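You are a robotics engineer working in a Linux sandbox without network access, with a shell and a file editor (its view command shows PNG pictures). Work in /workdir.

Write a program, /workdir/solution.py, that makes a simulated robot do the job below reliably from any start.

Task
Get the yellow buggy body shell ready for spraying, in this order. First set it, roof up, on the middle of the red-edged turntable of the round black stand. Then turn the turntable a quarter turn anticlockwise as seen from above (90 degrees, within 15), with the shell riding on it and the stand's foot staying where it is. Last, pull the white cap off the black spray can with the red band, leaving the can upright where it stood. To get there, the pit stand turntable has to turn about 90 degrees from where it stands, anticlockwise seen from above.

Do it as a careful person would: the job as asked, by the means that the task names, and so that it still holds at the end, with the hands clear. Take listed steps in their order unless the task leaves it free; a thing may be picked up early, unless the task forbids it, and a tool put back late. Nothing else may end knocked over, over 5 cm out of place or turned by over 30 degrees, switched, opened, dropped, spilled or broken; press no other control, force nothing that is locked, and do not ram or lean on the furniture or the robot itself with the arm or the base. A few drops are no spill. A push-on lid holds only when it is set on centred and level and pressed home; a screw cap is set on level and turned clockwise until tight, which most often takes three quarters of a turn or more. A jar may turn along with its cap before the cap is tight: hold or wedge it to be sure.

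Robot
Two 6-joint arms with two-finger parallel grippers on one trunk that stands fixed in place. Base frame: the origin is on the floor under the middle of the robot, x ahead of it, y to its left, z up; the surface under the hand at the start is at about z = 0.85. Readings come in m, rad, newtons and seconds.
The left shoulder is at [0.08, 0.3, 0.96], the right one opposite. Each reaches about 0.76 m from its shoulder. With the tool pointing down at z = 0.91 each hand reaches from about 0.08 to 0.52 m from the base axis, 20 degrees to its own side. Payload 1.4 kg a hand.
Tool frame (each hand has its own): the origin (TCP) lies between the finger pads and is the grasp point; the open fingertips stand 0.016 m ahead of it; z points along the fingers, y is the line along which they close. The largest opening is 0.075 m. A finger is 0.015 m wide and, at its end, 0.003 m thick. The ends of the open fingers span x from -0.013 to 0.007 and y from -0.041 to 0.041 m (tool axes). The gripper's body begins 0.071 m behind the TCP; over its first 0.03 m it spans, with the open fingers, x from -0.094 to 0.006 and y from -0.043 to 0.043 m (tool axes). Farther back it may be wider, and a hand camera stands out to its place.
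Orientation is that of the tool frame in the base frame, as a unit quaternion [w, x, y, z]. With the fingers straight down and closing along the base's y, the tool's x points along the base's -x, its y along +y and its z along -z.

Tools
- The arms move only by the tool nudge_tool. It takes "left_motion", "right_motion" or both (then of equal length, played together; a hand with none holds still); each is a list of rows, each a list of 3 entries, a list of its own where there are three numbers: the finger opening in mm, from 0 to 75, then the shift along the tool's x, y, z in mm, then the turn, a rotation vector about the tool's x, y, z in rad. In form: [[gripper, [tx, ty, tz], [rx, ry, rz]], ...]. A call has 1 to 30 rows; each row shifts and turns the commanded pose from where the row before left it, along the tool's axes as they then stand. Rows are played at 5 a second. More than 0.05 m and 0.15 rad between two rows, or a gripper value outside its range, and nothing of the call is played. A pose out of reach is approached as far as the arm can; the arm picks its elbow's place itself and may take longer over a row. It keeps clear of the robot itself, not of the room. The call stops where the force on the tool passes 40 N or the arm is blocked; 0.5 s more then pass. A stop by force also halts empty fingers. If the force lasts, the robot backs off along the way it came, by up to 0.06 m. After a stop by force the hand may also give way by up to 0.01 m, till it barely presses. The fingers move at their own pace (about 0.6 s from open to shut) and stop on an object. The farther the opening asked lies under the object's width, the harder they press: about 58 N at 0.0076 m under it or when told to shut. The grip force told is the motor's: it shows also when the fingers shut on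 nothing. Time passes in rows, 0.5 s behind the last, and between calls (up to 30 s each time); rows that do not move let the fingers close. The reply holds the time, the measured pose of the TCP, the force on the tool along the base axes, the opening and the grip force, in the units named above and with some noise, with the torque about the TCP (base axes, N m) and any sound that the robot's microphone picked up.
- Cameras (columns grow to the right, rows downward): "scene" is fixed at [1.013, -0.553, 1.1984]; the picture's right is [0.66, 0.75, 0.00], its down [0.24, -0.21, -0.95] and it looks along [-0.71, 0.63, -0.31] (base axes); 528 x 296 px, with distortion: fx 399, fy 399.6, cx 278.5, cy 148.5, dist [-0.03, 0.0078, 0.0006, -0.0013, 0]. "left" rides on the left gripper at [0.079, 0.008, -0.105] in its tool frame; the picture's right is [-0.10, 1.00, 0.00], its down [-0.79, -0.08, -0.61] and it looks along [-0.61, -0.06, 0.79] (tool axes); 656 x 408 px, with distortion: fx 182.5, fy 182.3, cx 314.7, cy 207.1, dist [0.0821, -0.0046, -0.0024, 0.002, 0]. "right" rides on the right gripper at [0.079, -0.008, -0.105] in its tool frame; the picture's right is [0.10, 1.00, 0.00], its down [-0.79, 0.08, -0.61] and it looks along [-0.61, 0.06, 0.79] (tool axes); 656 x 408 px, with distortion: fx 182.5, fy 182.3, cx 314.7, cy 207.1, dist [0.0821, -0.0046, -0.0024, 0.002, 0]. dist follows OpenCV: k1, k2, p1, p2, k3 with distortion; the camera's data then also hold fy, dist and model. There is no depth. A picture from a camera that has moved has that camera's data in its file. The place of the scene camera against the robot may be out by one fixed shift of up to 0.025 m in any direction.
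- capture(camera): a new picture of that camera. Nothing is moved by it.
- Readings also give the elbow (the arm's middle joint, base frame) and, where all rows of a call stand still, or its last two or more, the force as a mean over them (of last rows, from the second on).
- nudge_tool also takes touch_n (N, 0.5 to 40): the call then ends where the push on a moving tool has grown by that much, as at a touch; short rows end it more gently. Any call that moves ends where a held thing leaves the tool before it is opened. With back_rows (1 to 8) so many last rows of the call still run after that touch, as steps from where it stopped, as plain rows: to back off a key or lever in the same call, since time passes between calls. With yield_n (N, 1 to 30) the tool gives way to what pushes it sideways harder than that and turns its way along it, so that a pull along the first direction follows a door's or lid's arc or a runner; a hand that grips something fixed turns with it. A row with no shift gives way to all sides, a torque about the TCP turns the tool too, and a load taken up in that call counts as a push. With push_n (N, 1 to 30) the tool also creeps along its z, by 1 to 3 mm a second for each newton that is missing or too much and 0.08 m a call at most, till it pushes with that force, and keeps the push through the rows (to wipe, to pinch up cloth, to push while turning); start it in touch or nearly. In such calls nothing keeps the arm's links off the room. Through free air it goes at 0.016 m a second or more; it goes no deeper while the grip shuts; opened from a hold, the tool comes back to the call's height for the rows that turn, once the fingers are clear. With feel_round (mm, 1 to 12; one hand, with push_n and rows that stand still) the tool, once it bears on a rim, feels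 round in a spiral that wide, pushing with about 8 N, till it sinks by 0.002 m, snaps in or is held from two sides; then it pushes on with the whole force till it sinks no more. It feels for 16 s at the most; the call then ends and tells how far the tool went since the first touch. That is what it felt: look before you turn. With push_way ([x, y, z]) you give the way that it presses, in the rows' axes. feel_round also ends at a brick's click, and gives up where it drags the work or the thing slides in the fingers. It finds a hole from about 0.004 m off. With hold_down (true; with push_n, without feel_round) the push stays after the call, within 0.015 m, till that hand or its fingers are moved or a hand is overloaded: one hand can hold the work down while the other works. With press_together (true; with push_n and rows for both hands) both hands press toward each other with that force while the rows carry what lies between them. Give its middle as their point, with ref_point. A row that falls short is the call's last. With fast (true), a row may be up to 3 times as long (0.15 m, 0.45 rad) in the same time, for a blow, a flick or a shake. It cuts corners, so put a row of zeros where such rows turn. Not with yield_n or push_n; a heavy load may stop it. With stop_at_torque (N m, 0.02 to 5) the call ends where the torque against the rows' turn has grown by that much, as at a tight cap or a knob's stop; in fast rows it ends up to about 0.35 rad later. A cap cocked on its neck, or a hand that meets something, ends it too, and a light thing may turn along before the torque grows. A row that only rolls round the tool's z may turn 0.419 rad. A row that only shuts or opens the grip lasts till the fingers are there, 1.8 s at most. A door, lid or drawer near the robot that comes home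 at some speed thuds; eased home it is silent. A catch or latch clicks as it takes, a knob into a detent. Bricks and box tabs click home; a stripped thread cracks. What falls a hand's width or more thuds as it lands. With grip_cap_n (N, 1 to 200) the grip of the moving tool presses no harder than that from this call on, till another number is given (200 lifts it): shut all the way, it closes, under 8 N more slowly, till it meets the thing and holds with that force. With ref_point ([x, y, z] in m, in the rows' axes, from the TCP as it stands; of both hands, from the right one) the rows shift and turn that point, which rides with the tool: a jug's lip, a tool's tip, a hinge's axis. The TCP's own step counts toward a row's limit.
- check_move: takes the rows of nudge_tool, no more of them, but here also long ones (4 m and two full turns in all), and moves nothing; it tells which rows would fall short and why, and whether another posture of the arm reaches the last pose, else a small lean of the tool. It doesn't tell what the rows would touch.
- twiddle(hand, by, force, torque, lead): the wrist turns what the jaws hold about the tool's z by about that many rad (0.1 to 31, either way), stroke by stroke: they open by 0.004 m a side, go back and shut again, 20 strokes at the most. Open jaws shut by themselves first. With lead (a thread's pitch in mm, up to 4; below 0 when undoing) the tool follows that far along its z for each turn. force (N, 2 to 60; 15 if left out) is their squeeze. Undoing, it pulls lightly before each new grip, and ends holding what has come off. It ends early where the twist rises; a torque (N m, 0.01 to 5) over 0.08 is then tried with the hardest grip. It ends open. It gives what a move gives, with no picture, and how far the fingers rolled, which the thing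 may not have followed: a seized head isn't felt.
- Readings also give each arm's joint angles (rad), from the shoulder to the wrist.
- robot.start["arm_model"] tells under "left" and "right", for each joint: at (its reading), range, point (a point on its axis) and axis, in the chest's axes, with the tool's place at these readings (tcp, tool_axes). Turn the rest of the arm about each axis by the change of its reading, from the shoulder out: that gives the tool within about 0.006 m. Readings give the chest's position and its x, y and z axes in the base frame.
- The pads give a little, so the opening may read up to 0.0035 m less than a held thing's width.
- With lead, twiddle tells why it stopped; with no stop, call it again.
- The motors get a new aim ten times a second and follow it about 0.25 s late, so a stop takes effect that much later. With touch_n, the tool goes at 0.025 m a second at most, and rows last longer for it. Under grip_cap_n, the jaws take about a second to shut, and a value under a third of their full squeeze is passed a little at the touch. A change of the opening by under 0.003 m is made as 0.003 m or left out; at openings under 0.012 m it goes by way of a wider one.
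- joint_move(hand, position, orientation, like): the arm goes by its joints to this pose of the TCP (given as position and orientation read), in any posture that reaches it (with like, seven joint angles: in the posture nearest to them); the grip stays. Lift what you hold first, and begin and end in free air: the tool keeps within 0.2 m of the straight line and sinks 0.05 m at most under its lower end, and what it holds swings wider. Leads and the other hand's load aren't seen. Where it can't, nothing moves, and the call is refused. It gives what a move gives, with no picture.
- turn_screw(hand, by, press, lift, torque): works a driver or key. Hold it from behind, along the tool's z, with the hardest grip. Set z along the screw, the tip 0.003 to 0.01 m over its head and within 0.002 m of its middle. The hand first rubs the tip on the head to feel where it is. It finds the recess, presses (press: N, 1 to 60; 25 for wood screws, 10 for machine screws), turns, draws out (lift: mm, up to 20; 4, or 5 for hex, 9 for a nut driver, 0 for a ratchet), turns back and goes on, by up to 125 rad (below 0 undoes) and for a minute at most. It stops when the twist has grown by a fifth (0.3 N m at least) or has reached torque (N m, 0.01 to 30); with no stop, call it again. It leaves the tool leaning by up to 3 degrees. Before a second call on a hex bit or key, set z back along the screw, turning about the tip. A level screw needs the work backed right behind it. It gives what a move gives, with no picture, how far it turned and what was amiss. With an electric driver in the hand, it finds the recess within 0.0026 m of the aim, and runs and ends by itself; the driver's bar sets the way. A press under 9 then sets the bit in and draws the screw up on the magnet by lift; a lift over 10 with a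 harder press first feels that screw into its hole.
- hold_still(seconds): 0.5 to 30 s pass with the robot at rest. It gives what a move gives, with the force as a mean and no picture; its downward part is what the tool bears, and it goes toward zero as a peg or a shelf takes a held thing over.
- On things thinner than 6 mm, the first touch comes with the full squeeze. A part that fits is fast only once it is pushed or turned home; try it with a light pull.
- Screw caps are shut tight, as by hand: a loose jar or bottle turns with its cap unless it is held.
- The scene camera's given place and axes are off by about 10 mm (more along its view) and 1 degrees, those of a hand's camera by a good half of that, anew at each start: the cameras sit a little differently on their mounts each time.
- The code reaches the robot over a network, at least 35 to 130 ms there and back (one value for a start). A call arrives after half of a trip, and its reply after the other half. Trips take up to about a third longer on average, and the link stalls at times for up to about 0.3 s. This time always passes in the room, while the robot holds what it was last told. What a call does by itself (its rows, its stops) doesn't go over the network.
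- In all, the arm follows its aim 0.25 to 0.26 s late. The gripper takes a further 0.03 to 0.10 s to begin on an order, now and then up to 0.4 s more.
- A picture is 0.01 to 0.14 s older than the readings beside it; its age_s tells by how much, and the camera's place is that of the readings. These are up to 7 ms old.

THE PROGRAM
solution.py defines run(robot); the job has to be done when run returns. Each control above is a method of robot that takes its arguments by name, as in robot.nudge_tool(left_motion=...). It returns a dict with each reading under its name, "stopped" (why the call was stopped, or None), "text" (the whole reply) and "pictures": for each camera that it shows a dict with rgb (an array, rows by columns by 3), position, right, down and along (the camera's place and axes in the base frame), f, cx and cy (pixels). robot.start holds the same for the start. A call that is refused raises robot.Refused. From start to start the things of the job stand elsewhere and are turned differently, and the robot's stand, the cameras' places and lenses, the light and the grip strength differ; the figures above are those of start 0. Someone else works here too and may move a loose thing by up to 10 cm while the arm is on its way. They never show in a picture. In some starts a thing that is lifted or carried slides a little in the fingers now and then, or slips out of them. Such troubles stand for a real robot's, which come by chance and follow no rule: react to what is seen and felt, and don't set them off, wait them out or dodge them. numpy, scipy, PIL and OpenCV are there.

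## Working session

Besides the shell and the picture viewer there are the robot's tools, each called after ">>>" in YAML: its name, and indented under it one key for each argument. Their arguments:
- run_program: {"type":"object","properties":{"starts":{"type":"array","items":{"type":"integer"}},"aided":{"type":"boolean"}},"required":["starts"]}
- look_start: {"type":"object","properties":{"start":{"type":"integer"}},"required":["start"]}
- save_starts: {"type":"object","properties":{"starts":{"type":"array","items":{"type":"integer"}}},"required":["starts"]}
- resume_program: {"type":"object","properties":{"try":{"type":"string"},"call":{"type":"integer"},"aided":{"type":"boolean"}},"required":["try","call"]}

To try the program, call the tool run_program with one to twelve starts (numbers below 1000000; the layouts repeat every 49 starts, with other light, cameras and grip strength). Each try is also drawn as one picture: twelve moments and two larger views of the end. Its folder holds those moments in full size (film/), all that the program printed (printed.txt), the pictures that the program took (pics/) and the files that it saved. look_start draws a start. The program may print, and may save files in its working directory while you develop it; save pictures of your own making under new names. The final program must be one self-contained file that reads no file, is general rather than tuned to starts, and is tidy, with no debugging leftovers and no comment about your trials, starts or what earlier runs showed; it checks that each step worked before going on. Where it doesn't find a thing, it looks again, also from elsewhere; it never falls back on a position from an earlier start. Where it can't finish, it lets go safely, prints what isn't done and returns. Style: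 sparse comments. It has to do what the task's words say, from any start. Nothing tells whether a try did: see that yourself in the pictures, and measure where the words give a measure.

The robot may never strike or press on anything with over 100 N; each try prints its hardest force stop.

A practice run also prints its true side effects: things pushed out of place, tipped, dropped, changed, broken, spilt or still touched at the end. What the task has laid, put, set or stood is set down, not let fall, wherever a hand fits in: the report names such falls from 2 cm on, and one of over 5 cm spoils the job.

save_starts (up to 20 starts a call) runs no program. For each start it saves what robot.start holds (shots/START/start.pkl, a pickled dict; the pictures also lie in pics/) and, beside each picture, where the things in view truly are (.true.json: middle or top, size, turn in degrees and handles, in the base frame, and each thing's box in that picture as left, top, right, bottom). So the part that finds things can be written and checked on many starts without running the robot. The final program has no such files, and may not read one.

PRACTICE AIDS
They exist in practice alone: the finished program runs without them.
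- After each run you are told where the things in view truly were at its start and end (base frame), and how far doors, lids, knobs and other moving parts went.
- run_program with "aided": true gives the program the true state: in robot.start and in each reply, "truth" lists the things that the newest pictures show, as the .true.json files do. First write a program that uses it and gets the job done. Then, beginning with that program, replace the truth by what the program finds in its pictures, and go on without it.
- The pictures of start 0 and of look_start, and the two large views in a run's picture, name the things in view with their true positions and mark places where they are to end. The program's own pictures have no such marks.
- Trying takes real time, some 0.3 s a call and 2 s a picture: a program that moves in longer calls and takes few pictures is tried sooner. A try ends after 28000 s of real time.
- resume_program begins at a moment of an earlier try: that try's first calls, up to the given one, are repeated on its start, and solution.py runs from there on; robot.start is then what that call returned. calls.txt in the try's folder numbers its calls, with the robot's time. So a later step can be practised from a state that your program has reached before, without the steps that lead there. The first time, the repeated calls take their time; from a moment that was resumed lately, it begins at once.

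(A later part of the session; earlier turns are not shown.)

```bash
cd /workdir; cat runs/038_start146/log.txt | cut -c1-220 | head -70; echo; cat runs/038_start139/log.txt | cut -c1-220 | head -70
```

```text
===== the bench is not surveyed 0.0
#0 look left lev True area 0.045 True miss [-3.2  0.  -0.6  0.2] dq [-0.3 -0.5  0.1 -3.9  0.7  0.2] [-16.6  -3.1  -2.2]
  spot can [0.5034 0.1974 0.8512] 0.0 | err [1.4 0.4] 0.0 tilt 0
#1 look right lev True area 0.059 True miss [1.4 0.  0.8 0.5] dq [ 0.2  0.4 -0.   3.  -0.7  2.2] [12.7 -4.8  1.1]
  spot can [0.5006 0.1995 0.8511] 0.0 | err [-1.4  2.5] 0.0 tilt 0
  spot stand [ 0.5677 -0.048   0.8499] 1.1 | err [-2.3  2. ] 1.1 tilt 0
  spot shell [ 0.5977 -0.2862  0.85  ] 85.2 | err [1.7 2.8] 0.2 tilt 0
===== the shell is not set on the turntable 19.6
#2 look right lev True area 0.055 True miss [-3.4 -0.7 -0.4  0.2] dq [ 0.1  0.7  0.   2.6 -0.4  1.8] [10.5 -3.5  0.8]
  spot stand [ 0.5699 -0.047   0.8495] 0.8 | err [-0.1  3. ] 0.8 tilt 0
  spot can MISS
#3 look right lev True area 0.048 True miss [-1.1  0.5 -0.4 -0.2] dq [ 0.1  0.7  0.   2.4 -0.6  2.1] [ 9.9 -4.   0.6]
  spot shell [ 0.5993 -0.291   0.85  ] 84.9 | err [ 3.3 -2. ] -0.1 tilt 0
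plan None drag
#4 look right lev True area 0.019 True miss [ 1.4  0.6 -0.2 -0.8] dq [-0.7  0.5  0.   2.6 -1.   1.7] [10.6  2.   0.5]
follow share 0.69 shift [0.5 0.4 0.6] -0.7
  spot shell [ 0.599  -0.2904  0.85  ] 84.2 | err [ 3.  -1.4] -0.8 tilt 0
pinched dz -2.3 right t 47.9 p [ 0.598  -0.3074  0.8902] lead [-0.3 -2.1 -5.1] F [ 3.6 -2.3  2.4] op 0.0467 
   SEND right 57.2 lead [0. 0. 0.] 0.0 | stopped in row 7 (right hand): the held thing left the tool; the commanded pose is now the measured one
dragged right t 57.2 p [ 0.5738 -0.3378  0.9025] lead [0. 0. 0.] F [ 0.4 -0.9  2.4] op 0.0168 stopped in row 7 (right hand): the held thing left the tool; the commanded pose is now the measured one
#5 look right lev True area 0.054 True miss [-2.  -0.1 -0.6 -0.5] dq [-0.5  0.6  0.   2.3 -0.7  1.8] [9.8 0.9 0.4]
  spot stand [ 0.5731 -0.0473  0.85  ] 0.2 | err [3.1 2.7] 0.2 tilt 0
  spot can [0.5067 0.2    0.8509] 0.0 | err [4.7 3. ] 0.0 tilt 0
#6 look right lev True area 0.043 True miss [2.2 0.4 0.3 0.8] dq [-0.   0.4  0.   2.6 -0.7  1.9] [10.6 -3.8  0.4]
  spot shell [ 0.5862 -0.3345  0.85  ] 11.2 | err [ 0.2 -0.5] 0.2 tilt 0
plan [53. 50.] None
#7 look left lev True area 0.043 True miss [-1.9  0.4  0.5  0.6] dq [-0.5 -0.2  0.1 -3.7  0.9  0.2] [-17.6  -5.3  -1.6]
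  spot stand [ 0.5713 -0.048   0.8498] -180.0 | err [1.3 2. ] -180.0 tilt 0
#8 look right lev True area 0.013 True miss [-1.3  0.1 -0.2 -0. ] dq [-0.2  0.5  0.   2.5 -0.7  1.9] [10.3 -2.5  0.4]
follow share 0.58 shift [ 3.9  0.8 -2. ] -0.1
  spot shell [ 0.5899 -0.3329  0.85  ] 11.1 | err [3.9 1.1] 0.1 tilt 0
pinched dz -4.1 right t 91.3 p [ 0.5767 -0.3345  0.8884] lead [ 1.7  0.5 -3.4] F [-2.1  0.3  0.6] op 0.0437 
   SEND right 97.5 lead [0. 0. 0.] 0.0 | stopped in row 15 (right hand): the held thing left the tool; the commanded pose is now the measured one
TROUBLE a move was stopped: stopped in row 15 (right hand): the held thing left the tool; the commanded pose is now the measured one
DUMP 1
#9 look right lev True area 0.062 True miss [-1.  -0.2 -0.3 -0.2] dq [-0.2  0.6  0.   2.3 -0.6  1.9] [ 9.4 -2.2  0.6]
  spot stand MISS
#10 look right lev True area 0.040 True miss [-1.2  0.   0.1 -0.3] dq [-0.3  0.5  0.1  2.4 -0.7  1.9] [ 9.7 -1.4 -0. ]
  spot stand MISS
#11 look right lev True area 0.030 True miss [-0.1 -0.3  0.4  0.2] dq [-0.3  0.5  0.1  2.6 -0.7  1.8] [10.  -1.2  0.2]
  spot stand MISS
#12 look right lev True area 0.061 True miss [1.8 0.1 0.3 0.3] dq [-0.3  0.7 -0.   2.5 -0.8  1.8] [ 9.3 -1.9  1.2]
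  spot stand MISS
#13 look left lev True area 0.044 True miss [-1.2 -0.2 -0.6 -0.6] dq [-0.3 -0.5  0.1 -3.9  0.7  0. ] [-15.8  -3.2  -2.4]
  spot stand [ 0.5732 -0.049   0.8501] 179.1 | err [3.2 1. ] 178.2 tilt 0
#14 look right lev True area 0.044 True miss [-0.9 -0.1 -0.2 -0.5] dq [-0.4  0.6  0.   2.4 -0.7  1.8] [ 8.6 -0.9  0.7]
  spot stand MISS
#15 look right lev True area 0.054 True miss [-1.7 -0.  -0.2 -0.1] dq [-0.4  0.6  0.1  2.4 -0.7  1.8] [ 8.6 -0.8  0.4]
  spot stand MISS
#16 look right lev True area 0.048 True miss [-0.5 -0.3 -0.2  0.4] dq [-0.3  0.6  0.1  2.4 -0.7  1.7] [ 9.  -1.2  0.4]
  spot stand MISS
#17 look right lev True area 0.063 True miss [1.7 0.1 0.5 0.3] dq [-0.4  0.8 -0.   2.5 -0.8  1.7] [ 8.5 -1.2  1.3]
  spot stand MISS
#18 look left lev True area 0.045 True miss [-0.6 -0.  -0.2 -0.1] dq [-0.3 -0.5  0.1 -4.   0.7  0. ] [-15.9  -3.2  -2.5]
  spot stand [ 0.573  -0.0491  0.8501] 178.8 | err [3.  0.9] 177.9 tilt 0
#19 look right lev True area 0.046 True miss [-1.6  0.1 -0.6 -0.5] dq [-0.4  0.7  0.   2.3 -0.6  1.8] [ 8.2 -1.4  0.4]
  spot stand MISS
#20 look right lev True area 0.054 True miss [-1.1 -0.1 -0.1 -0.2] dq [-0.5  0.6  0.1  2.3 -0.7  1.7] [ 8.2 -0.5  0.2]
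  spot stand MISS
TROUBLE the stand could not be measured
DUMP 2
#21 look right lev True area 0.046 True miss [-0.9  0.1 -0.4 -0.2] dq [-0.4  0.7  0.1  2.2 -0.7  1.8] [ 8.  -1.1  0.4]
  spot stand MISS
#22 look right lev True area 0.036 True miss [1.4 0.1 0.5 0. ] dq [-0.1  0.7  0.   2.3 -0.5  2.1] [ 9.2 -3.5  0.5]
  spot stand MISS
#23 look right lev True area 0.080 True miss [ 0.2 -0.3 -0.1 -0. ] dq [-0.1  0.7  0.   2.4 -0.5  2. ] [ 9.2 -3.1  0.5]
  spot stand MISS
#24 look right lev True area 0.062 True miss [2.1 0.2 0.6 0.4] dq [-0.3  0.9 -0.   2.3 -0.7  1.8] [ 8.  -3.   1.6]
  spot stand MISS
#25 look left lev True area 0.045 True miss [-0.7 -0.1 -0.2 -0.1] dq [-0.3 -0.5  0.1 -4.   0.7  0. ] [-16.   -3.1  -2.6]

===== the bench is not surveyed 0.0
#0 look left lev True area 0.029 True miss [-5.3 -0.2 -0.9 -0.1] dq [ 0.  -0.6  0.2 -0.7  0.4 -0.1] [-2.5 -0.6 -2.6]
  spot can MISS
#1 look right lev True area 0.044 True miss [ 4.3 -0.2  1.2  0.4] dq [ 0.1  0.5 -0.2  2.4  0.9  0.4] [9.5 2.4 2.6]
  spot can MISS
  spot stand [ 0.618  -0.0946  0.85  ] 0.6 | err [-2.   5.4] 0.6 tilt 0
  spot shell [ 0.6322 -0.3105  0.85  ] 121.2 | err [1.2 4.5] 0.2 tilt 0
#2 look left lev True area 0.029 True miss [-2.1  0.  -0.3 -0.2] dq [ 0.  -0.5  0.2 -1.1  0.4 -0.2] [-4.  -0.4 -2.9]
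  spot can MISS
#3 look right lev True area 0.045 True miss [1.5 0.1 0.4 0.2] dq [ 0.2  0.4 -0.2  2.7  0.8  0.5] [10.9  1.9  2.8]
  spot can MISS
#4 look left lev True area 0.043 True miss [ 0.2 -0.8  0.7 -0.6] dq [ 0.7 -0.4  0.1 -0.5  0.1  0.4] [-2.4  5.8 -1.9]
  spot can [0.5818 0.039  0.852 ] -0.0 | err [-2.2 -3. ] -0.0 tilt 0
===== the shell is not set on the turntable 30.8
#5 look right lev True area 0.040 True miss [-6.4  0.1 -0.6 -0. ] dq [-0.2  1.2 -0.1  1.6  0.6  0.1] [6.2 4.9 2.4]
  spot stand [ 0.6224 -0.0984  0.8493] 3.6 | err [2.4 1.6] 3.6 tilt 0
  spot can [0.5885 0.0477 0.8501] 0.0 | err [4.5 5.7] 0.0 tilt 0
#6 look right lev True area 0.044 True miss [ 3.9 -0.2 -0.   0. ] dq [-0.1  0.7 -0.1  2.1  0.8  0.2] [8.  4.4 2.1]
  spot shell [ 0.6337 -0.3137  0.85  ] 121.8 | err [2.7 1.3] 0.8 tilt 0
plan [  56. -126.] None
#7 look left lev True area 0.036 True miss [-1.3  1.4 -0.2  1.1] dq [-1.1 -0.2  0.1 -0.7 -0.  -1.1] [-13.5  -6.9  -1.9]
  spot stand [ 0.6167 -0.0969  0.8499] -179.0 | err [-3.3  3.1] -179.0 tilt 0
#8 look right lev True area 0.017 True miss [-2.3 -0.4 -1.3  1.1] dq [ 1.1  0.9 -0.1  1.6  1.3  1.1] [ 5.7 -6.9  2.2]
follow share 0.75 shift [0.6 0.3 0.2] 0.2
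  spot shell [ 0.6331 -0.3134  0.85  ] 122.0 | err [2.1 1.6] 1.0 tilt 0
pinched dz -4.2 right t 59.2 p [ 0.6401 -0.3245  0.8883] lead [-0.1  1.7 -3.5] F [-6.9 -2.4  0.5] op 0.0435 
#9 look right lev True area 0.020 True miss [-3.9  0.7 -0.4  0. ] dq [ 0.5  1.1 -0.1  1.2  0.8  0.8] [ 3.1 -2.6  2.3]
#10 look left lev True area 0.038 True miss [-0.4  0.2  0.   0.2] dq [-1.2 -0.2  0.1 -0.7 -0.1 -1.2] [-8.3 -9.1 -1.8]
  watch op 0.0435 share 0.74 [[19, 36], [16, 20]] stand [0.4 0.4] miss [-3.2 10.4  0.6] [-0.4 -0.  -0.9] | true [-2.5  5.7  0.4] tilt 1 yaw -0.9
  miss [10.9 -0.4  0.7]
above [-0.5 -0.2  4.6]
down2 [2.4 1.7 2. ]
#11 look right lev True area 0.040 True miss [ 1.5 -0.6  0.3 -0.9] dq [ 0.2  0.9 -0.1  1.8  1.1  0.6] [3.5 1.5 2.3]
follow share 0.11 shift [ 0.7  1.4 -0.2] -0.3
  spot shell MISS
#12 look right lev True area 0.029 True miss [-3.8  0.1 -0.3 -0.2] dq [0.3 0.7 0.  1.6 1.1 0.7] [4.1 0.9 0.4]
follow share 0.09 shift [ 3.2  7.1 -0.1] -1.6
  spot shell MISS
#13 look right lev True area 0.046 True miss [-1.8  0.2 -0.7 -0.6] dq [ 0.4  0.8 -0.   1.3  1.2  0.9] [ 3.  -0.1  0.8]
follow share 0.1 shift [-3.3  5.1  0. ] -0.3
  spot shell MISS
#14 look right lev True area 0.047 True miss [4.9 0.  1.  0.6] dq [ 0.2  1.2 -0.2  1.6  0.9  0.5] [ 2.6 -0.1  3.6]
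follow share 0.09 shift [-4.7 -0.8  0.2] 0.3
  spot shell MISS
#15 look left lev True area 0.030 True miss [-2.1 -0.3 -0.7  0.1] dq [-1.5 -0.3  0.2 -1.1 -0.4 -1.4] [-9.7 -9.9 -2.8]
follow share 0.06 shift [-5.8 -1.7 -0.1] 0.3
  spot shell MISS
#16 look right lev True area 0.069 True miss [-1.3 -0.3 -0.3 -0.2] dq [ 0.3  1.  -0.1  1.5  1.1  0.7] [ 3.  -0.3  2.1]
follow share 0.1 shift [10.1  2.9 -0.1] 1.3
  spot shell MISS
#17 look left lev True area 0.042 True miss [ 1.2 -1.   0.5 -0.8] dq [-1.1 -0.3  0.2 -0.7 -0.5 -1.1] [-8.3 -5.9 -2.2]
follow share 0.1 shift [ 4.2 -5.6 -0.3] -0.6
  spot shell MISS
#18 look right lev True area 0.038 True miss [ 1.5 -0.4  0.1 -0.6] dq [ 0.2  1.  -0.1  1.6  1.2  0.7] [2.8 0.7 2.5]
follow share 0.08 shift [-1.6  0.6  0. ] -0.9
  spot shell MISS
#19 look left lev True area 0.050 True miss [1.7 0.5 0.  0.3] dq [-0.9 -0.5  0.2 -0.5 -0.1 -1. ] [-7.5 -6.7 -2.2]
follow share 0.08 shift [-6.2  2.6  0.1] -0.4
  spot shell MISS
#20 look right lev True area 0.045 True miss [-4.8  0.8 -0.6  0.7] dq [0.4 0.7 0.  1.6 1.  0.7] [ 3.6 -1.   0.5]
follow share 0.16 shift [ 3.8 -0.2 -0.2] -0.5
  spot shell MISS
#21 look left lev True area 0.017 True miss [-4.  -0.2 -1.   0.5] dq [-1.4 -0.5  0.3 -0.8 -0.4 -1.2] [-7.8 -8.6 -3.3]
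follow share 0.04 shift [-9.4  1.4  0.1] -1.4
  spot shell MISS
#22 look right lev True area 0.028 True miss [ 2.9 -0.3  0.1  0.1] dq [ 0.3  0.8 -0.   1.7  1.   0.6] [ 2.9 -0.6  2. ]
follow share 0.13 shift [15.8  2.9 -0.1] 2.1
  spot shell MISS
#23 look left lev True area 0.029 True miss [-5.4 -0.1  0.3 -0.1] dq [-1.4  0.2  0.  -1.2 -0.5 -1.3] [-10.2  -5.7  -2.1]
follow share 0.09 shift [-0.4  4.1  0.1] -0.1
```

View /workdir/runs/038_start146/film.png

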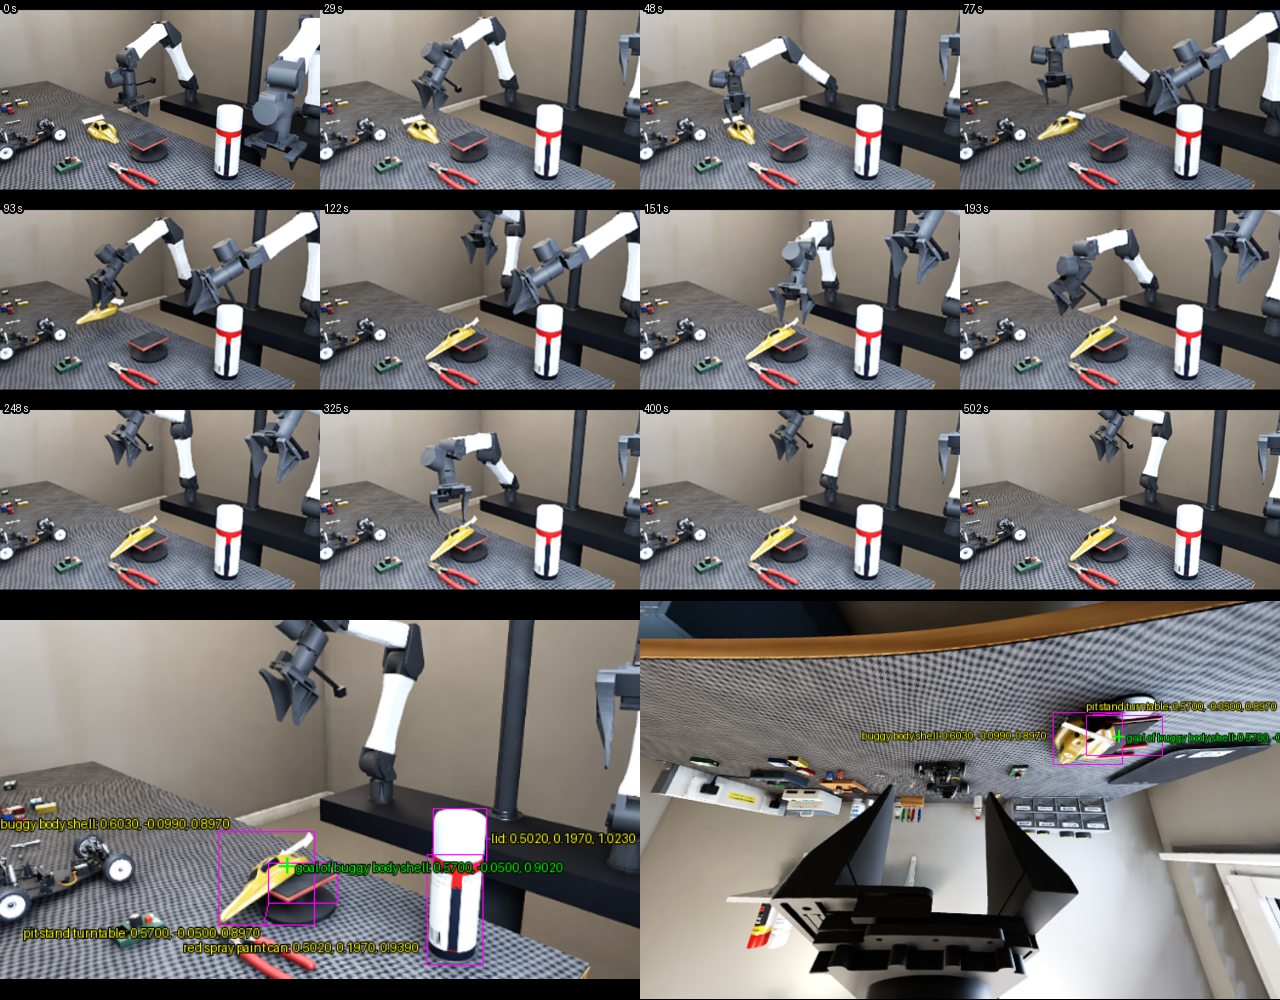

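View /workdir/runs/038_start139/film.png

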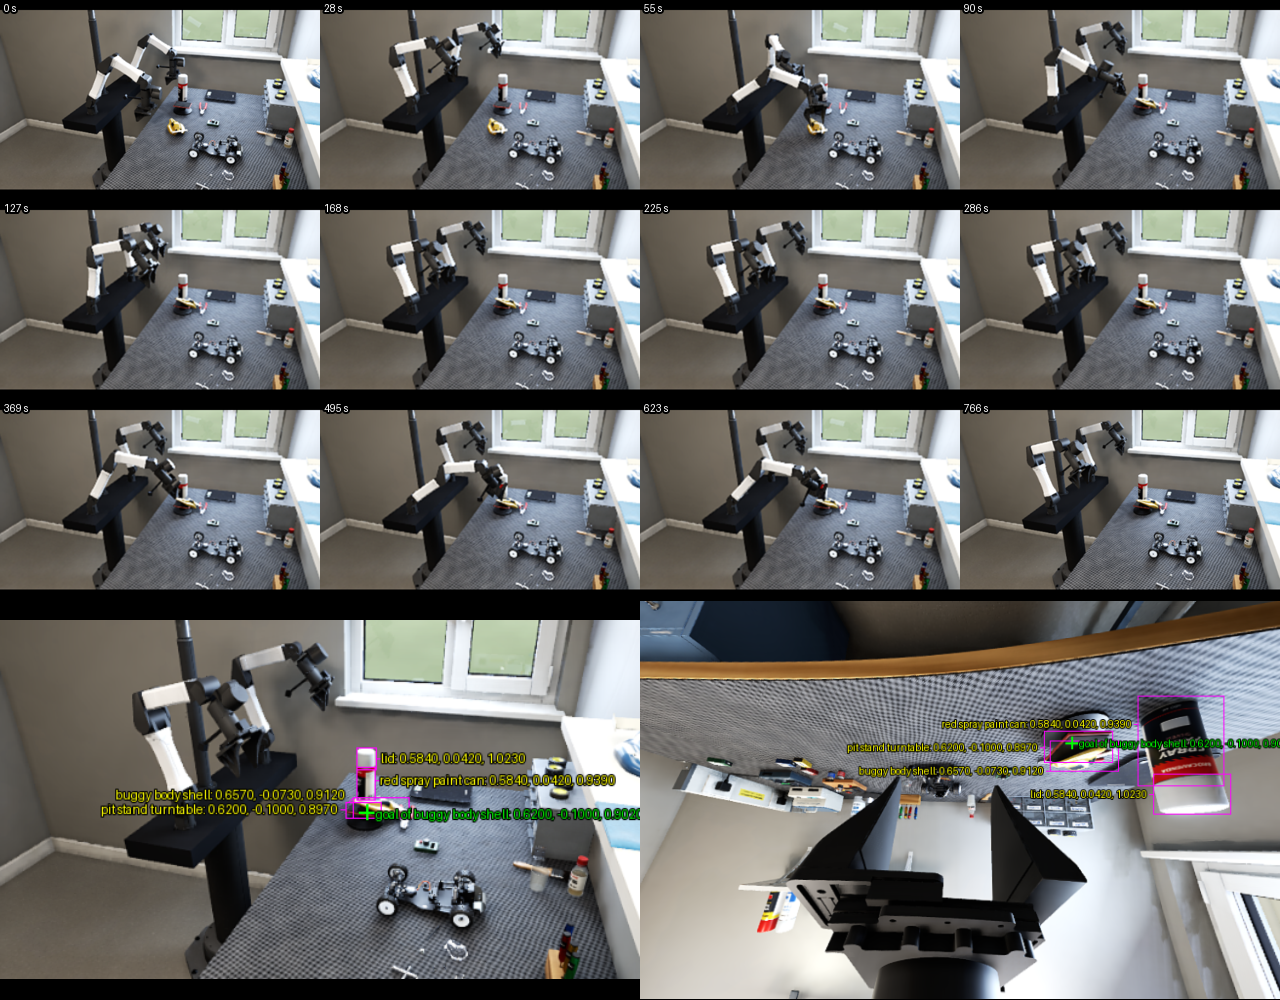

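```bash
cd /workdir; sed -n 300,330p dev/job.py; head -45 runs/038_start146/calls.txt | cut -c1-200; cat dev/arm.py
```

```text
        self.park(self.left)

    def line_up(self, D):
        """Brings the held shell over its place D while the left hand watches from the side; gives the pose that sets it down."""
        arm, P = self.right, self.things["stand"]
        _, held, home = self.loads["right"]
        for _ in range(3):
            arm.settle(arm.reaching(raised(D @ inv(held), 0.015)), tries=2)
            sight, S = self.look(self.left), arm.pose() @ held
            sight.cover(hand_parts(arm.opening()), arm.pose())
            F, share = track_shell(sight, S, sigma=(0.01, 0.01, 0.003, 0.05, 0.05, 0.05))
            sight.cover(HULL + WING, F)
            Q, counts = fit_stand(sight, P)
            dbg_watch(self, S, F, Q, share, counts)
            if arm.opening() < 0.025 or share < 0.35:
                raise Failed("the shell is not seen in the hand")
            if counts[:, 0].sum() < max(10, 0.4 * counts[:, 1].sum()):
                raise Failed("the stand is no longer where it was seen")
            # A place across the line of sight is surer than one along it. Glare can mislead the fit, so the tail's end has to agree.
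            axes = rotz(np.arctan2(*(S - sight.pose)[1::-1, 3]))
            miss = (F - S - Q + P)[:3, 3] @ axes
            miss[1] = np.median([0, miss[1], miss[1] + tail_offset(sight, F, axes[:, 1])])
            say('  miss', (miss * 1000).round(1))
            miss *= abs(miss) > [0.016, 0.004, np.inf]
            if not miss.any():
                break
            held = held @ frame(p=axes @ miss @ D[:3, :3])
            self.loads["right"] = ("shell", held, home)
        return D @ inv(held)

    # The turntable
1 1.8 s nudge_tool
2 4.2 s nudge_tool
3 5.4 s nudge_tool
4 7.8 s nudge_tool
5 9.6 s nudge_tool
6 9.7 s capture
7 12.2 s nudge_tool
8 12.3 s capture
9 19.6 s nudge_tool
10 23.5 s nudge_tool
11 23.5 s capture
12 29.0 s nudge_tool
13 29.1 s capture
14 36.1 s nudge_tool
15 36.2 s capture
16 37.7 s nudge_tool
17 39.1 s nudge_tool
18 40.1 s nudge_tool
19 40.9 s nudge_tool
20 41.6 s nudge_tool
21 42.4 s nudge_tool
22 43.4 s nudge_tool
23 44.2 s nudge_tool
24 47.9 s nudge_tool
25 54.5 s nudge_tool
26 57.2 s nudge_tool
27 58.6 s nudge_tool
28 60.1 s nudge_tool
29 63.8 s nudge_tool
30 63.9 s capture
31 69.2 s nudge_tool
32 69.3 s capture
33 76.6 s nudge_tool
34 76.7 s capture
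35 80.6 s nudge_tool
36 80.7 s capture
37 82.0 s nudge_tool
38 82.8 s nudge_tool
39 84.2 s nudge_tool
40 85.4 s nudge_tool
41 86.2 s nudge_tool
42 86.9 s nudge_tool
43 87.7 s nudge_tool
44 91.3 s nudge_tool
45 93.3 s nudge_tool
class Failed(Exception):
    pass


def read_pose(reply, side):
    w, x, y, z = reply[side + "_orientation"]
    return frame(Rotation.from_quat([x, y, z, w]).as_matrix(), reply[side + "_position"])


def between(A, B, u):
    return frame(A[:3, :3] @ rot(u * rotvec(A[:3, :3].T @ B[:3, :3])), A[:3, 3] + u * (B[:3, 3] - A[:3, 3]))


def apart(A, B):
    return np.linalg.norm(A[:3, 3] - B[:3, 3]), np.linalg.norm(rotvec(A[:3, :3].T @ B[:3, :3]))


def spaced(A, B, step, turn):
    d, a = apart(A, B)
    n = max(1, int(np.ceil(max(d / step, a / turn) - 1e-6)))
    return [between(A, B, i / n) for i in range(1, n + 1)]


def aim(p, tilt, heading):
    """Tool pose at p, leaning outward from straight down by tilt toward heading."""
    s, c = np.sin(tilt), np.cos(tilt)
    return frame(rotz(heading) @ np.array([[-c, 0, s], [0, 1, 0], [-s, 0, -c]]), p)


def tilt_of(T):
    return np.arccos(-T[2, 2])


def heading_of(T):
    return np.arctan2(-T[0, 1], T[1, 1])


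def backed(T, distance):
    return shifted(T, -distance * T[:3, 2])


def raised(T, height):
    return shifted(T, height * UP)


# How far the joints' readings and the arm's height may be out; and the height and turn that the mat shows.
READING_SPREAD = np.r_[np.radians([0.8, 0.6, 0.01, 0.3, 2.0, 1.5, 3.4]), 0.002]
LEVEL_SPREAD = np.r_[0.0016, np.radians([0.3, 0.3, 0.3])]


class Arm:
    """One arm. Its poses are true ones: the readings, put right by what its camera has seen of the mat."""

    def __init__(self, robot, side, latest):
        self.robot, self.side, self.latest, self.other = robot, side, latest, None
        start = robot.start
        self.kin = Kinematics(start["arm_model"][side], frame(np.array(start["chest axes"]).T, start["chest position"]))
        self.command = self.reading()
        self.grip = min(75.0, 1000 * self.opening() + 1)
        self.offsets, self.shift = np.zeros(7), np.zeros(3)
        self.clues, self.spread = [], np.diag(READING_SPREAD ** 2)
        self.lens = View(start["pictures"][side])
        self.given_mount = inv(self.reading()) @ self.lens.pose
        self.shots, self.fell_short = [], False
        self.dbg_miss = np.zeros(4)
        self.first_sight = self.sight(self.lens)

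    def reading(self):
        return read_pose(self.latest, self.side)

    def opening(self):
        return self.latest[self.side + "_opening"]

    def force(self):
        return np.array(self.latest[self.side + "_force"])

    def pose(self):
        return shifted(self.kin.turned(self.reading(), self.offsets), self.shift)

    def as_read(self, T):
        return self.kin.turned(shifted(T, -self.shift), -self.offsets)

    def joints(self, T):
        return self.kin.solve(shifted(T, -self.shift))[0]

    def room(self, T):
        return self.kin.solve(shifted(T, -self.shift), self.offsets)[1]

    def reaching(self, T, most=0.15):
        """The pose T, leaning outward by as much more as it takes to reach it."""
        leaning = (T @ frame(rot([0, -a, 0])) for a in np.arange(0, most + 0.001, 0.015))
        return next((U for U in leaning if self.room(U) > 0.1), T)

    def outward(self, p):
        return np.arctan2(*(p - self.kin.base)[1::-1])

    def balls(self, T, opening):
        return np.vstack([hand_balls(T, opening), arm_balls(self.kin.links(self.joints(T))[0] + self.shift)])

    def hidden(self, opening):
        return cv2.dilate(paint(self.lens, hand_parts(opening), self.mount), np.ones((7, 7)))

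    def sight(self, view, calibrate=True):
        if calibrate and len(self.shots) < 6:
            self.shots.append((view, self.opening()))
            self.mount = fit_mount(self.shots, self.given_mount)[0]
        camera, area = level(view, self.pose() @ self.mount)
        agrees = area > 0.006 and self.learn(camera, min(area / 0.02, 1))
        pose = self.pose() @ self.mount
        if agrees and area > 0.011:
            pose = frame(camera[:3, :3], [*pose[:2, 3], camera[2, 3]])
        self.dbg = (area, agrees)
        return Sight(view, pose, self.hidden(self.opening()), agrees and area > 0.011)

    def learn(self, camera, weight):
        """Fits the errors of the readings to this camera pose and to earlier ones; tells whether it agrees with them."""
        def miss(x):
            C = raised(self.kin.turned(self.reading(), x[:7]), x[7]) @ self.mount
            return weight * np.r_[camera[2, 3] - C[2, 3], rotvec(camera[:3, :3] @ C[:3, :3].T)] / LEVEL_SPREAD

        x, before = np.r_[self.offsets, self.shift[2]], self.pose()
        J = np.column_stack([(miss(x) - miss(x + 1e-5 * e)) / 1e-5 for e in np.eye(8)])
        self.dbg_miss = miss(x) / weight * LEVEL_SPREAD
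        surprise = miss(x) @ np.linalg.solve(J @ self.spread @ J.T + np.eye(4), miss(x))
        self.clues = self.clues[-14:] + [np.column_stack([J, miss(x) + J @ x])]
        clues = np.array(self.clues)
        for k in range(4):
            misfit = ((clues @ np.r_[x, -1]) ** 2).sum(1)
            misfit[-1] = misfit[-1] if k else surprise
            trust = 1 / (1 + misfit / 40) ** 2
            N = np.einsum("n,nai,naj->ij", trust * np.r_[np.ones(len(clues) - 1), 3], clues, clues)
            self.spread = np.linalg.inv(N[:8, :8] + np.diag(READING_SPREAD ** -2))
            x = self.spread @ N[:8, 8]
        self.offsets, self.shift[2] = x[:7], x[7]
        self.shift[:2] += (before - self.pose())[:2, 3]
        return trust[-1] > 0.4

    def look(self, calibrate=False):
        return self.sight(View(self.robot.capture(camera=self.side)["pictures"][self.side]), calibrate)

    def send(self, commands, step=0.02, turn=0.08, rest=0, **options):
        """Moves the commanded pose through these poses; gives the reason if the arm was stopped."""
        poses = [self.command]
        for T in commands:
            poses += spaced(poses[-1], T, step, turn)
        steps = [inv(A) @ B for A, B in zip(poses, poses[1:])] + [np.eye(4)] * rest
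        rows = [[float(self.grip), (1000 * D[:3, 3]).tolist(), rotvec(D[:3, :3]).tolist()] for D in steps]
        self.command = poses[-1]
        for i in range(0, len(rows), 30):
            self.latest.update(self.robot.nudge_tool(**{self.side + "_motion": rows[i:i + 30]}, **options))
            # A row that falls short ends the call, and the command stays where the arm could get to.
            short = re.search(r"out of reach.*?\(row (\d+):.*?short by ([\d.]+) m", self.latest["text"])
            self.fell_short = bool(short)
            if short:
                A, B = (poses[min(i + int(short[1]) - k, len(poses) - 1)] for k in (0, 1))
                self.command = between(A, B, min(float(short[2]) / max(apart(A, B)[0], 1e-4), 1))
            if self.latest["stopped"]:
                self.command, self.other.command = self.reading(), self.other.reading()
            if short or self.latest["stopped"]:
                break
        return self.latest["stopped"]

    def go(self, *path, **options):
        return self.send([self.as_read(T) for T in path], **options)

    def push_on(self, *path, **options):
        """Like go, but keeps the lead that the command has over the hand, as soft joints need."""
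        R = self.reading()
        lead_p, lead_R = self.command[:3, 3] - R[:3, 3], self.command[:3, :3] @ R[:3, :3].T
        lead_p *= 0.025 / max(np.linalg.norm(lead_p), 0.025)
        return self.send([frame(lead_R @ G[:3, :3], G[:3, 3] + lead_p) for G in map(self.as_read, path)], **options)

    def settle(self, T, within=0.0015, tries=4):
        for _ in range(tries):
            d, a = apart(self.pose(), T)
            if d < within and a < 0.02 or self.push_on(T, step=0.008) or self.fell_short:
                break
        return apart(self.pose(), T)[0]

    def bearing(self, R, force, lead):
        """The command that exerts this force at the read pose R, or as much of it as this lead gives."""
        return self.kin.bearing(R, force * min(1, lead / apart(R, self.kin.bearing(R, force))[0]))

    def fingers(self, width, rest=2, **options):
        self.grip = width
        self.send([], rest=rest, **options)
        return self.opening()
```

```bash
cd /workdir; cat dev/sv.py; ls runs/038_start139/pics | head -40; sed -n 1,45p runs/038_start139/calls.txt | tr '\n' ';'; cat dev/dbg.py
```

```text
exec(open('dev/base.py').read())
run,name=sys.argv[1:3]; Z=sights(run); ks=[int(a) for a in sys.argv[3:]]; ims=[]
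for k in ks:
    si=Z[k]
    try: sets=[si.project(apply(true_pose(si,n),OUTLINES[n])) for n in name.split(',') if n!='-']
    except KeyError: sets=[]
    ims.append(whole(si,sets))
mont(ims,2 if len(ks)<7 else 3,labels=ks,w=780 if len(ks)<7 else 560)
000_left.json
000_left.png
000_right.json
000_right.png
000_scene.json
000_scene.png
007_left.json
007_left.png
010_right.json
010_right.png
014_left.json
014_left.png
016_right.json
016_right.png
019_left.json
019_left.png
023_right.json
023_right.png
025_right.json
025_right.png
028_left.json
028_left.png
031_right.json
031_right.png
043_right.json
043_right.png
045_left.json
045_left.png
058_right.json
058_right.png
061_right.json
061_right.png
064_right.json
064_right.png
067_right.json
067_right.png
070_left.json
070_left.png
073_right.json
073_right.png
1 1.8 s nudge_tool;2 4.2 s nudge_tool;3 5.4 s nudge_tool;4 7.8 s nudge_tool;5 9.6 s nudge_tool;6 9.7 s capture;7 12.4 s nudge_tool;8 12.5 s capture;9 19.8 s nudge_tool;10 21.9 s nudge_tool;11 22.0 s capture;12 24.3 s nudge_tool;13 24.3 s capture;14 27.6 s nudge_tool;15 27.6 s capture;16 30.8 s nudge_tool;17 34.0 s nudge_tool;18 34.0 s capture;19 38.3 s nudge_tool;20 38.4 s capture;21 45.1 s nudge_tool;22 45.2 s capture;23 50.2 s nudge_tool;24 50.3 s capture;25 51.7 s nudge_tool;26 53.0 s nudge_tool;27 54.0 s nudge_tool;28 54.7 s nudge_tool;29 55.5 s nudge_tool;30 59.2 s nudge_tool;31 61.2 s nudge_tool;32 66.2 s nudge_tool;33 66.3 s capture;34 67.5 s nudge_tool;35 67.5 s capture;36 69.0 s nudge_tool;37 69.8 s nudge_tool;38 70.5 s nudge_tool;39 71.3 s nudge_tool;40 72.4 s nudge_tool;41 73.4 s nudge_tool;42 74.5 s nudge_tool;43 75.9 s nudge_tool;44 80.5 s nudge_tool;45 82.8 s nudge_tool;import pickle, time
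np.set_printoptions(precision=4, suppress=True, linewidth=200)
_LOG = open('log.txt', 'w')
_SIGHTS, _TRUTH, PUSHLOG, _LAST = [], {}, False, [None]
def say(*a):
    print(*a, file=_LOG); _LOG.flush()
def st(A, tag=''):
    say(tag, A.side, 't', A.latest['time_s'], 'p', A.pose()[:3, 3], 'lead', ((A.command[:3, 3] - A.reading()[:3, 3]) * 1000).round(1), 'F', A.force(), 'op', A.opening(), A.latest['stopped'] or '')
def _note_truth(r):
    for a in r.get('truth', []): _TRUTH[a['name']] = a
def _look(self, calibrate=False):
    r = self.robot.capture(camera=self.side); _note_truth(r)
    s = self.sight(View(r['pictures'][self.side]), calibrate)
    import re
    _SIGHTS.append(dict(side=self.side, pose=s.pose, levelled=s.levelled, mount=self.mount, opening=self.opening(), reading=self.reading(), truth=dict(_TRUTH), t=self.latest['time_s']))
    pickle.dump(_SIGHTS, open('sights.pkl', 'wb')); _LOG.write(f'#{len(_SIGHTS) - 1} ')
    _LAST[0] = s
    return s
Arm.look = _look
def _tr(name):
    if name == 'shell' and 'buggy body shell' in _TRUTH:
        t = _TRUTH['buggy body shell']; return np.array(t['centre']), t['yaw'] - 90, t['tilt']
    if name == 'stand' and 'pit stand turntable' in _TRUTH:
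        t = _TRUTH['pit stand turntable']; return np.array(t['centre']), t['now'], 0
    if name == 'can' and 'red spray paint can' in _TRUTH:
        t = _TRUTH['red spray paint can']; return np.array(t['centre']), 0, t['tilt']
def dbg_spot(job, name, T):
    t = _tr(name)
    if T is None: say('  spot', name, 'MISS')
    else: say('  spot', name, T[:3, 3].round(4), round(np.degrees(yaw(T)), 1), '' if t is None else f'| err {(1000 * (T[:2, 3] - t[0][:2])).round(1)} {np.degrees(wrap(yaw(T) - np.radians(t[1]))):.1f} tilt {t[2]}')
def _aided(job): return 'truth' in job.robot.start
def dbg_watch(job, S, F, Q, share, counts):
    P = job.things['stand']; D = inv(S) @ shifted(F, (P - Q)[:3, 3] * [1, 1, 0]); t, u = _tr('shell'), _tr('stand')
    true = '' if t is None else f'| true {(1000 * (apply(inv(S), t[0] + (P[:3, 3] - u[0]) * [1, 1, 0]) - [0, 0, .022])).round(1)} tilt {t[2]} yaw {np.degrees(wrap(np.radians(t[1]) - yaw(S))):.1f}'
    say('  watch op', job.right.opening(), 'share', round(share, 2), counts.tolist(), 'stand', (1000 * (Q - P)[:2, 3]).round(1), 'miss', (1000 * D[:3, 3]).round(1), np.degrees(rotvec(D[:3, :3])).round(1), true)
def dbg_offset(job):
    a, b = _tr('shell'), _tr('stand')
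    if a and b: say('TRUE OFFSET', (1000 * rotz(-np.radians(a[1])) @ (b[0] - a[0]))[:2].round(1), 'rel', round((a[1] - b[1]) % 180), 'tilt', a[2])
def dbg_push(job, arm, T):
    say('  push err', (1000 * (arm.pose() - T)[:3, 3]).round(1), 'F', arm.force(), 'finger at', np.degrees(np.arctan2(*(T - job.things['stand'])[1::-1, 3])).round(1))
    if _aided(job) and PUSHLOG: _note_truth(job.robot.capture(camera='scene')); say('      plate', _tr('stand')[:2])
def dbg_can(job):
    if _aided(job):
        _note_truth(job.robot.capture(camera='scene'))
        say('  truth', [(_TRUTH[n]['centre'], _TRUTH[n]['tilt']) for n in ('red spray paint can', 'lid') if n in _TRUTH])
_DUMPS = [0]
def dbg_dump(job):
    _DUMPS[0] += 1; say('DUMP', _DUMPS[0])
    z = {a.side: {k: a.__dict__[k] for k in ('offsets', 'shift', 'clues', 'spread', 'mount', 'command')} for a in (job.left, job.right)}
    z.update(bench={k: job.bench.__dict__[k] for k in ('things', 'eyes', 'bare', 'left_end')}, latest={k: v for k, v in job.left.latest.items() if k != 'pictures'}, can_home=job.can_home)
    pickle.dump(z, open(f'dump_{_DUMPS[0]}.pkl', 'wb'))
_send = Arm.send
SENDLOG = False
def _logged_send(self, commands, *a, **k):
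    r = _send(self, commands, *a, **k)
    notes = [l for l in self.latest['text'].split('\n') if not l.startswith(('time_s', 'left_', 'right_', 'chest', 'left joints', 'right joints', 'stops so far'))]
    lag = apart(self.command, self.reading())
    if notes or SENDLOG or lag[0] > 0.04: say('   SEND', self.side, self.latest['time_s'], 'lead', ((self.command - self.reading())[:3, 3] * 1000).round(1), round(lag[1], 3), '|', ' / '.join(notes)[:300])
    return r
Arm.send = _logged_send
```

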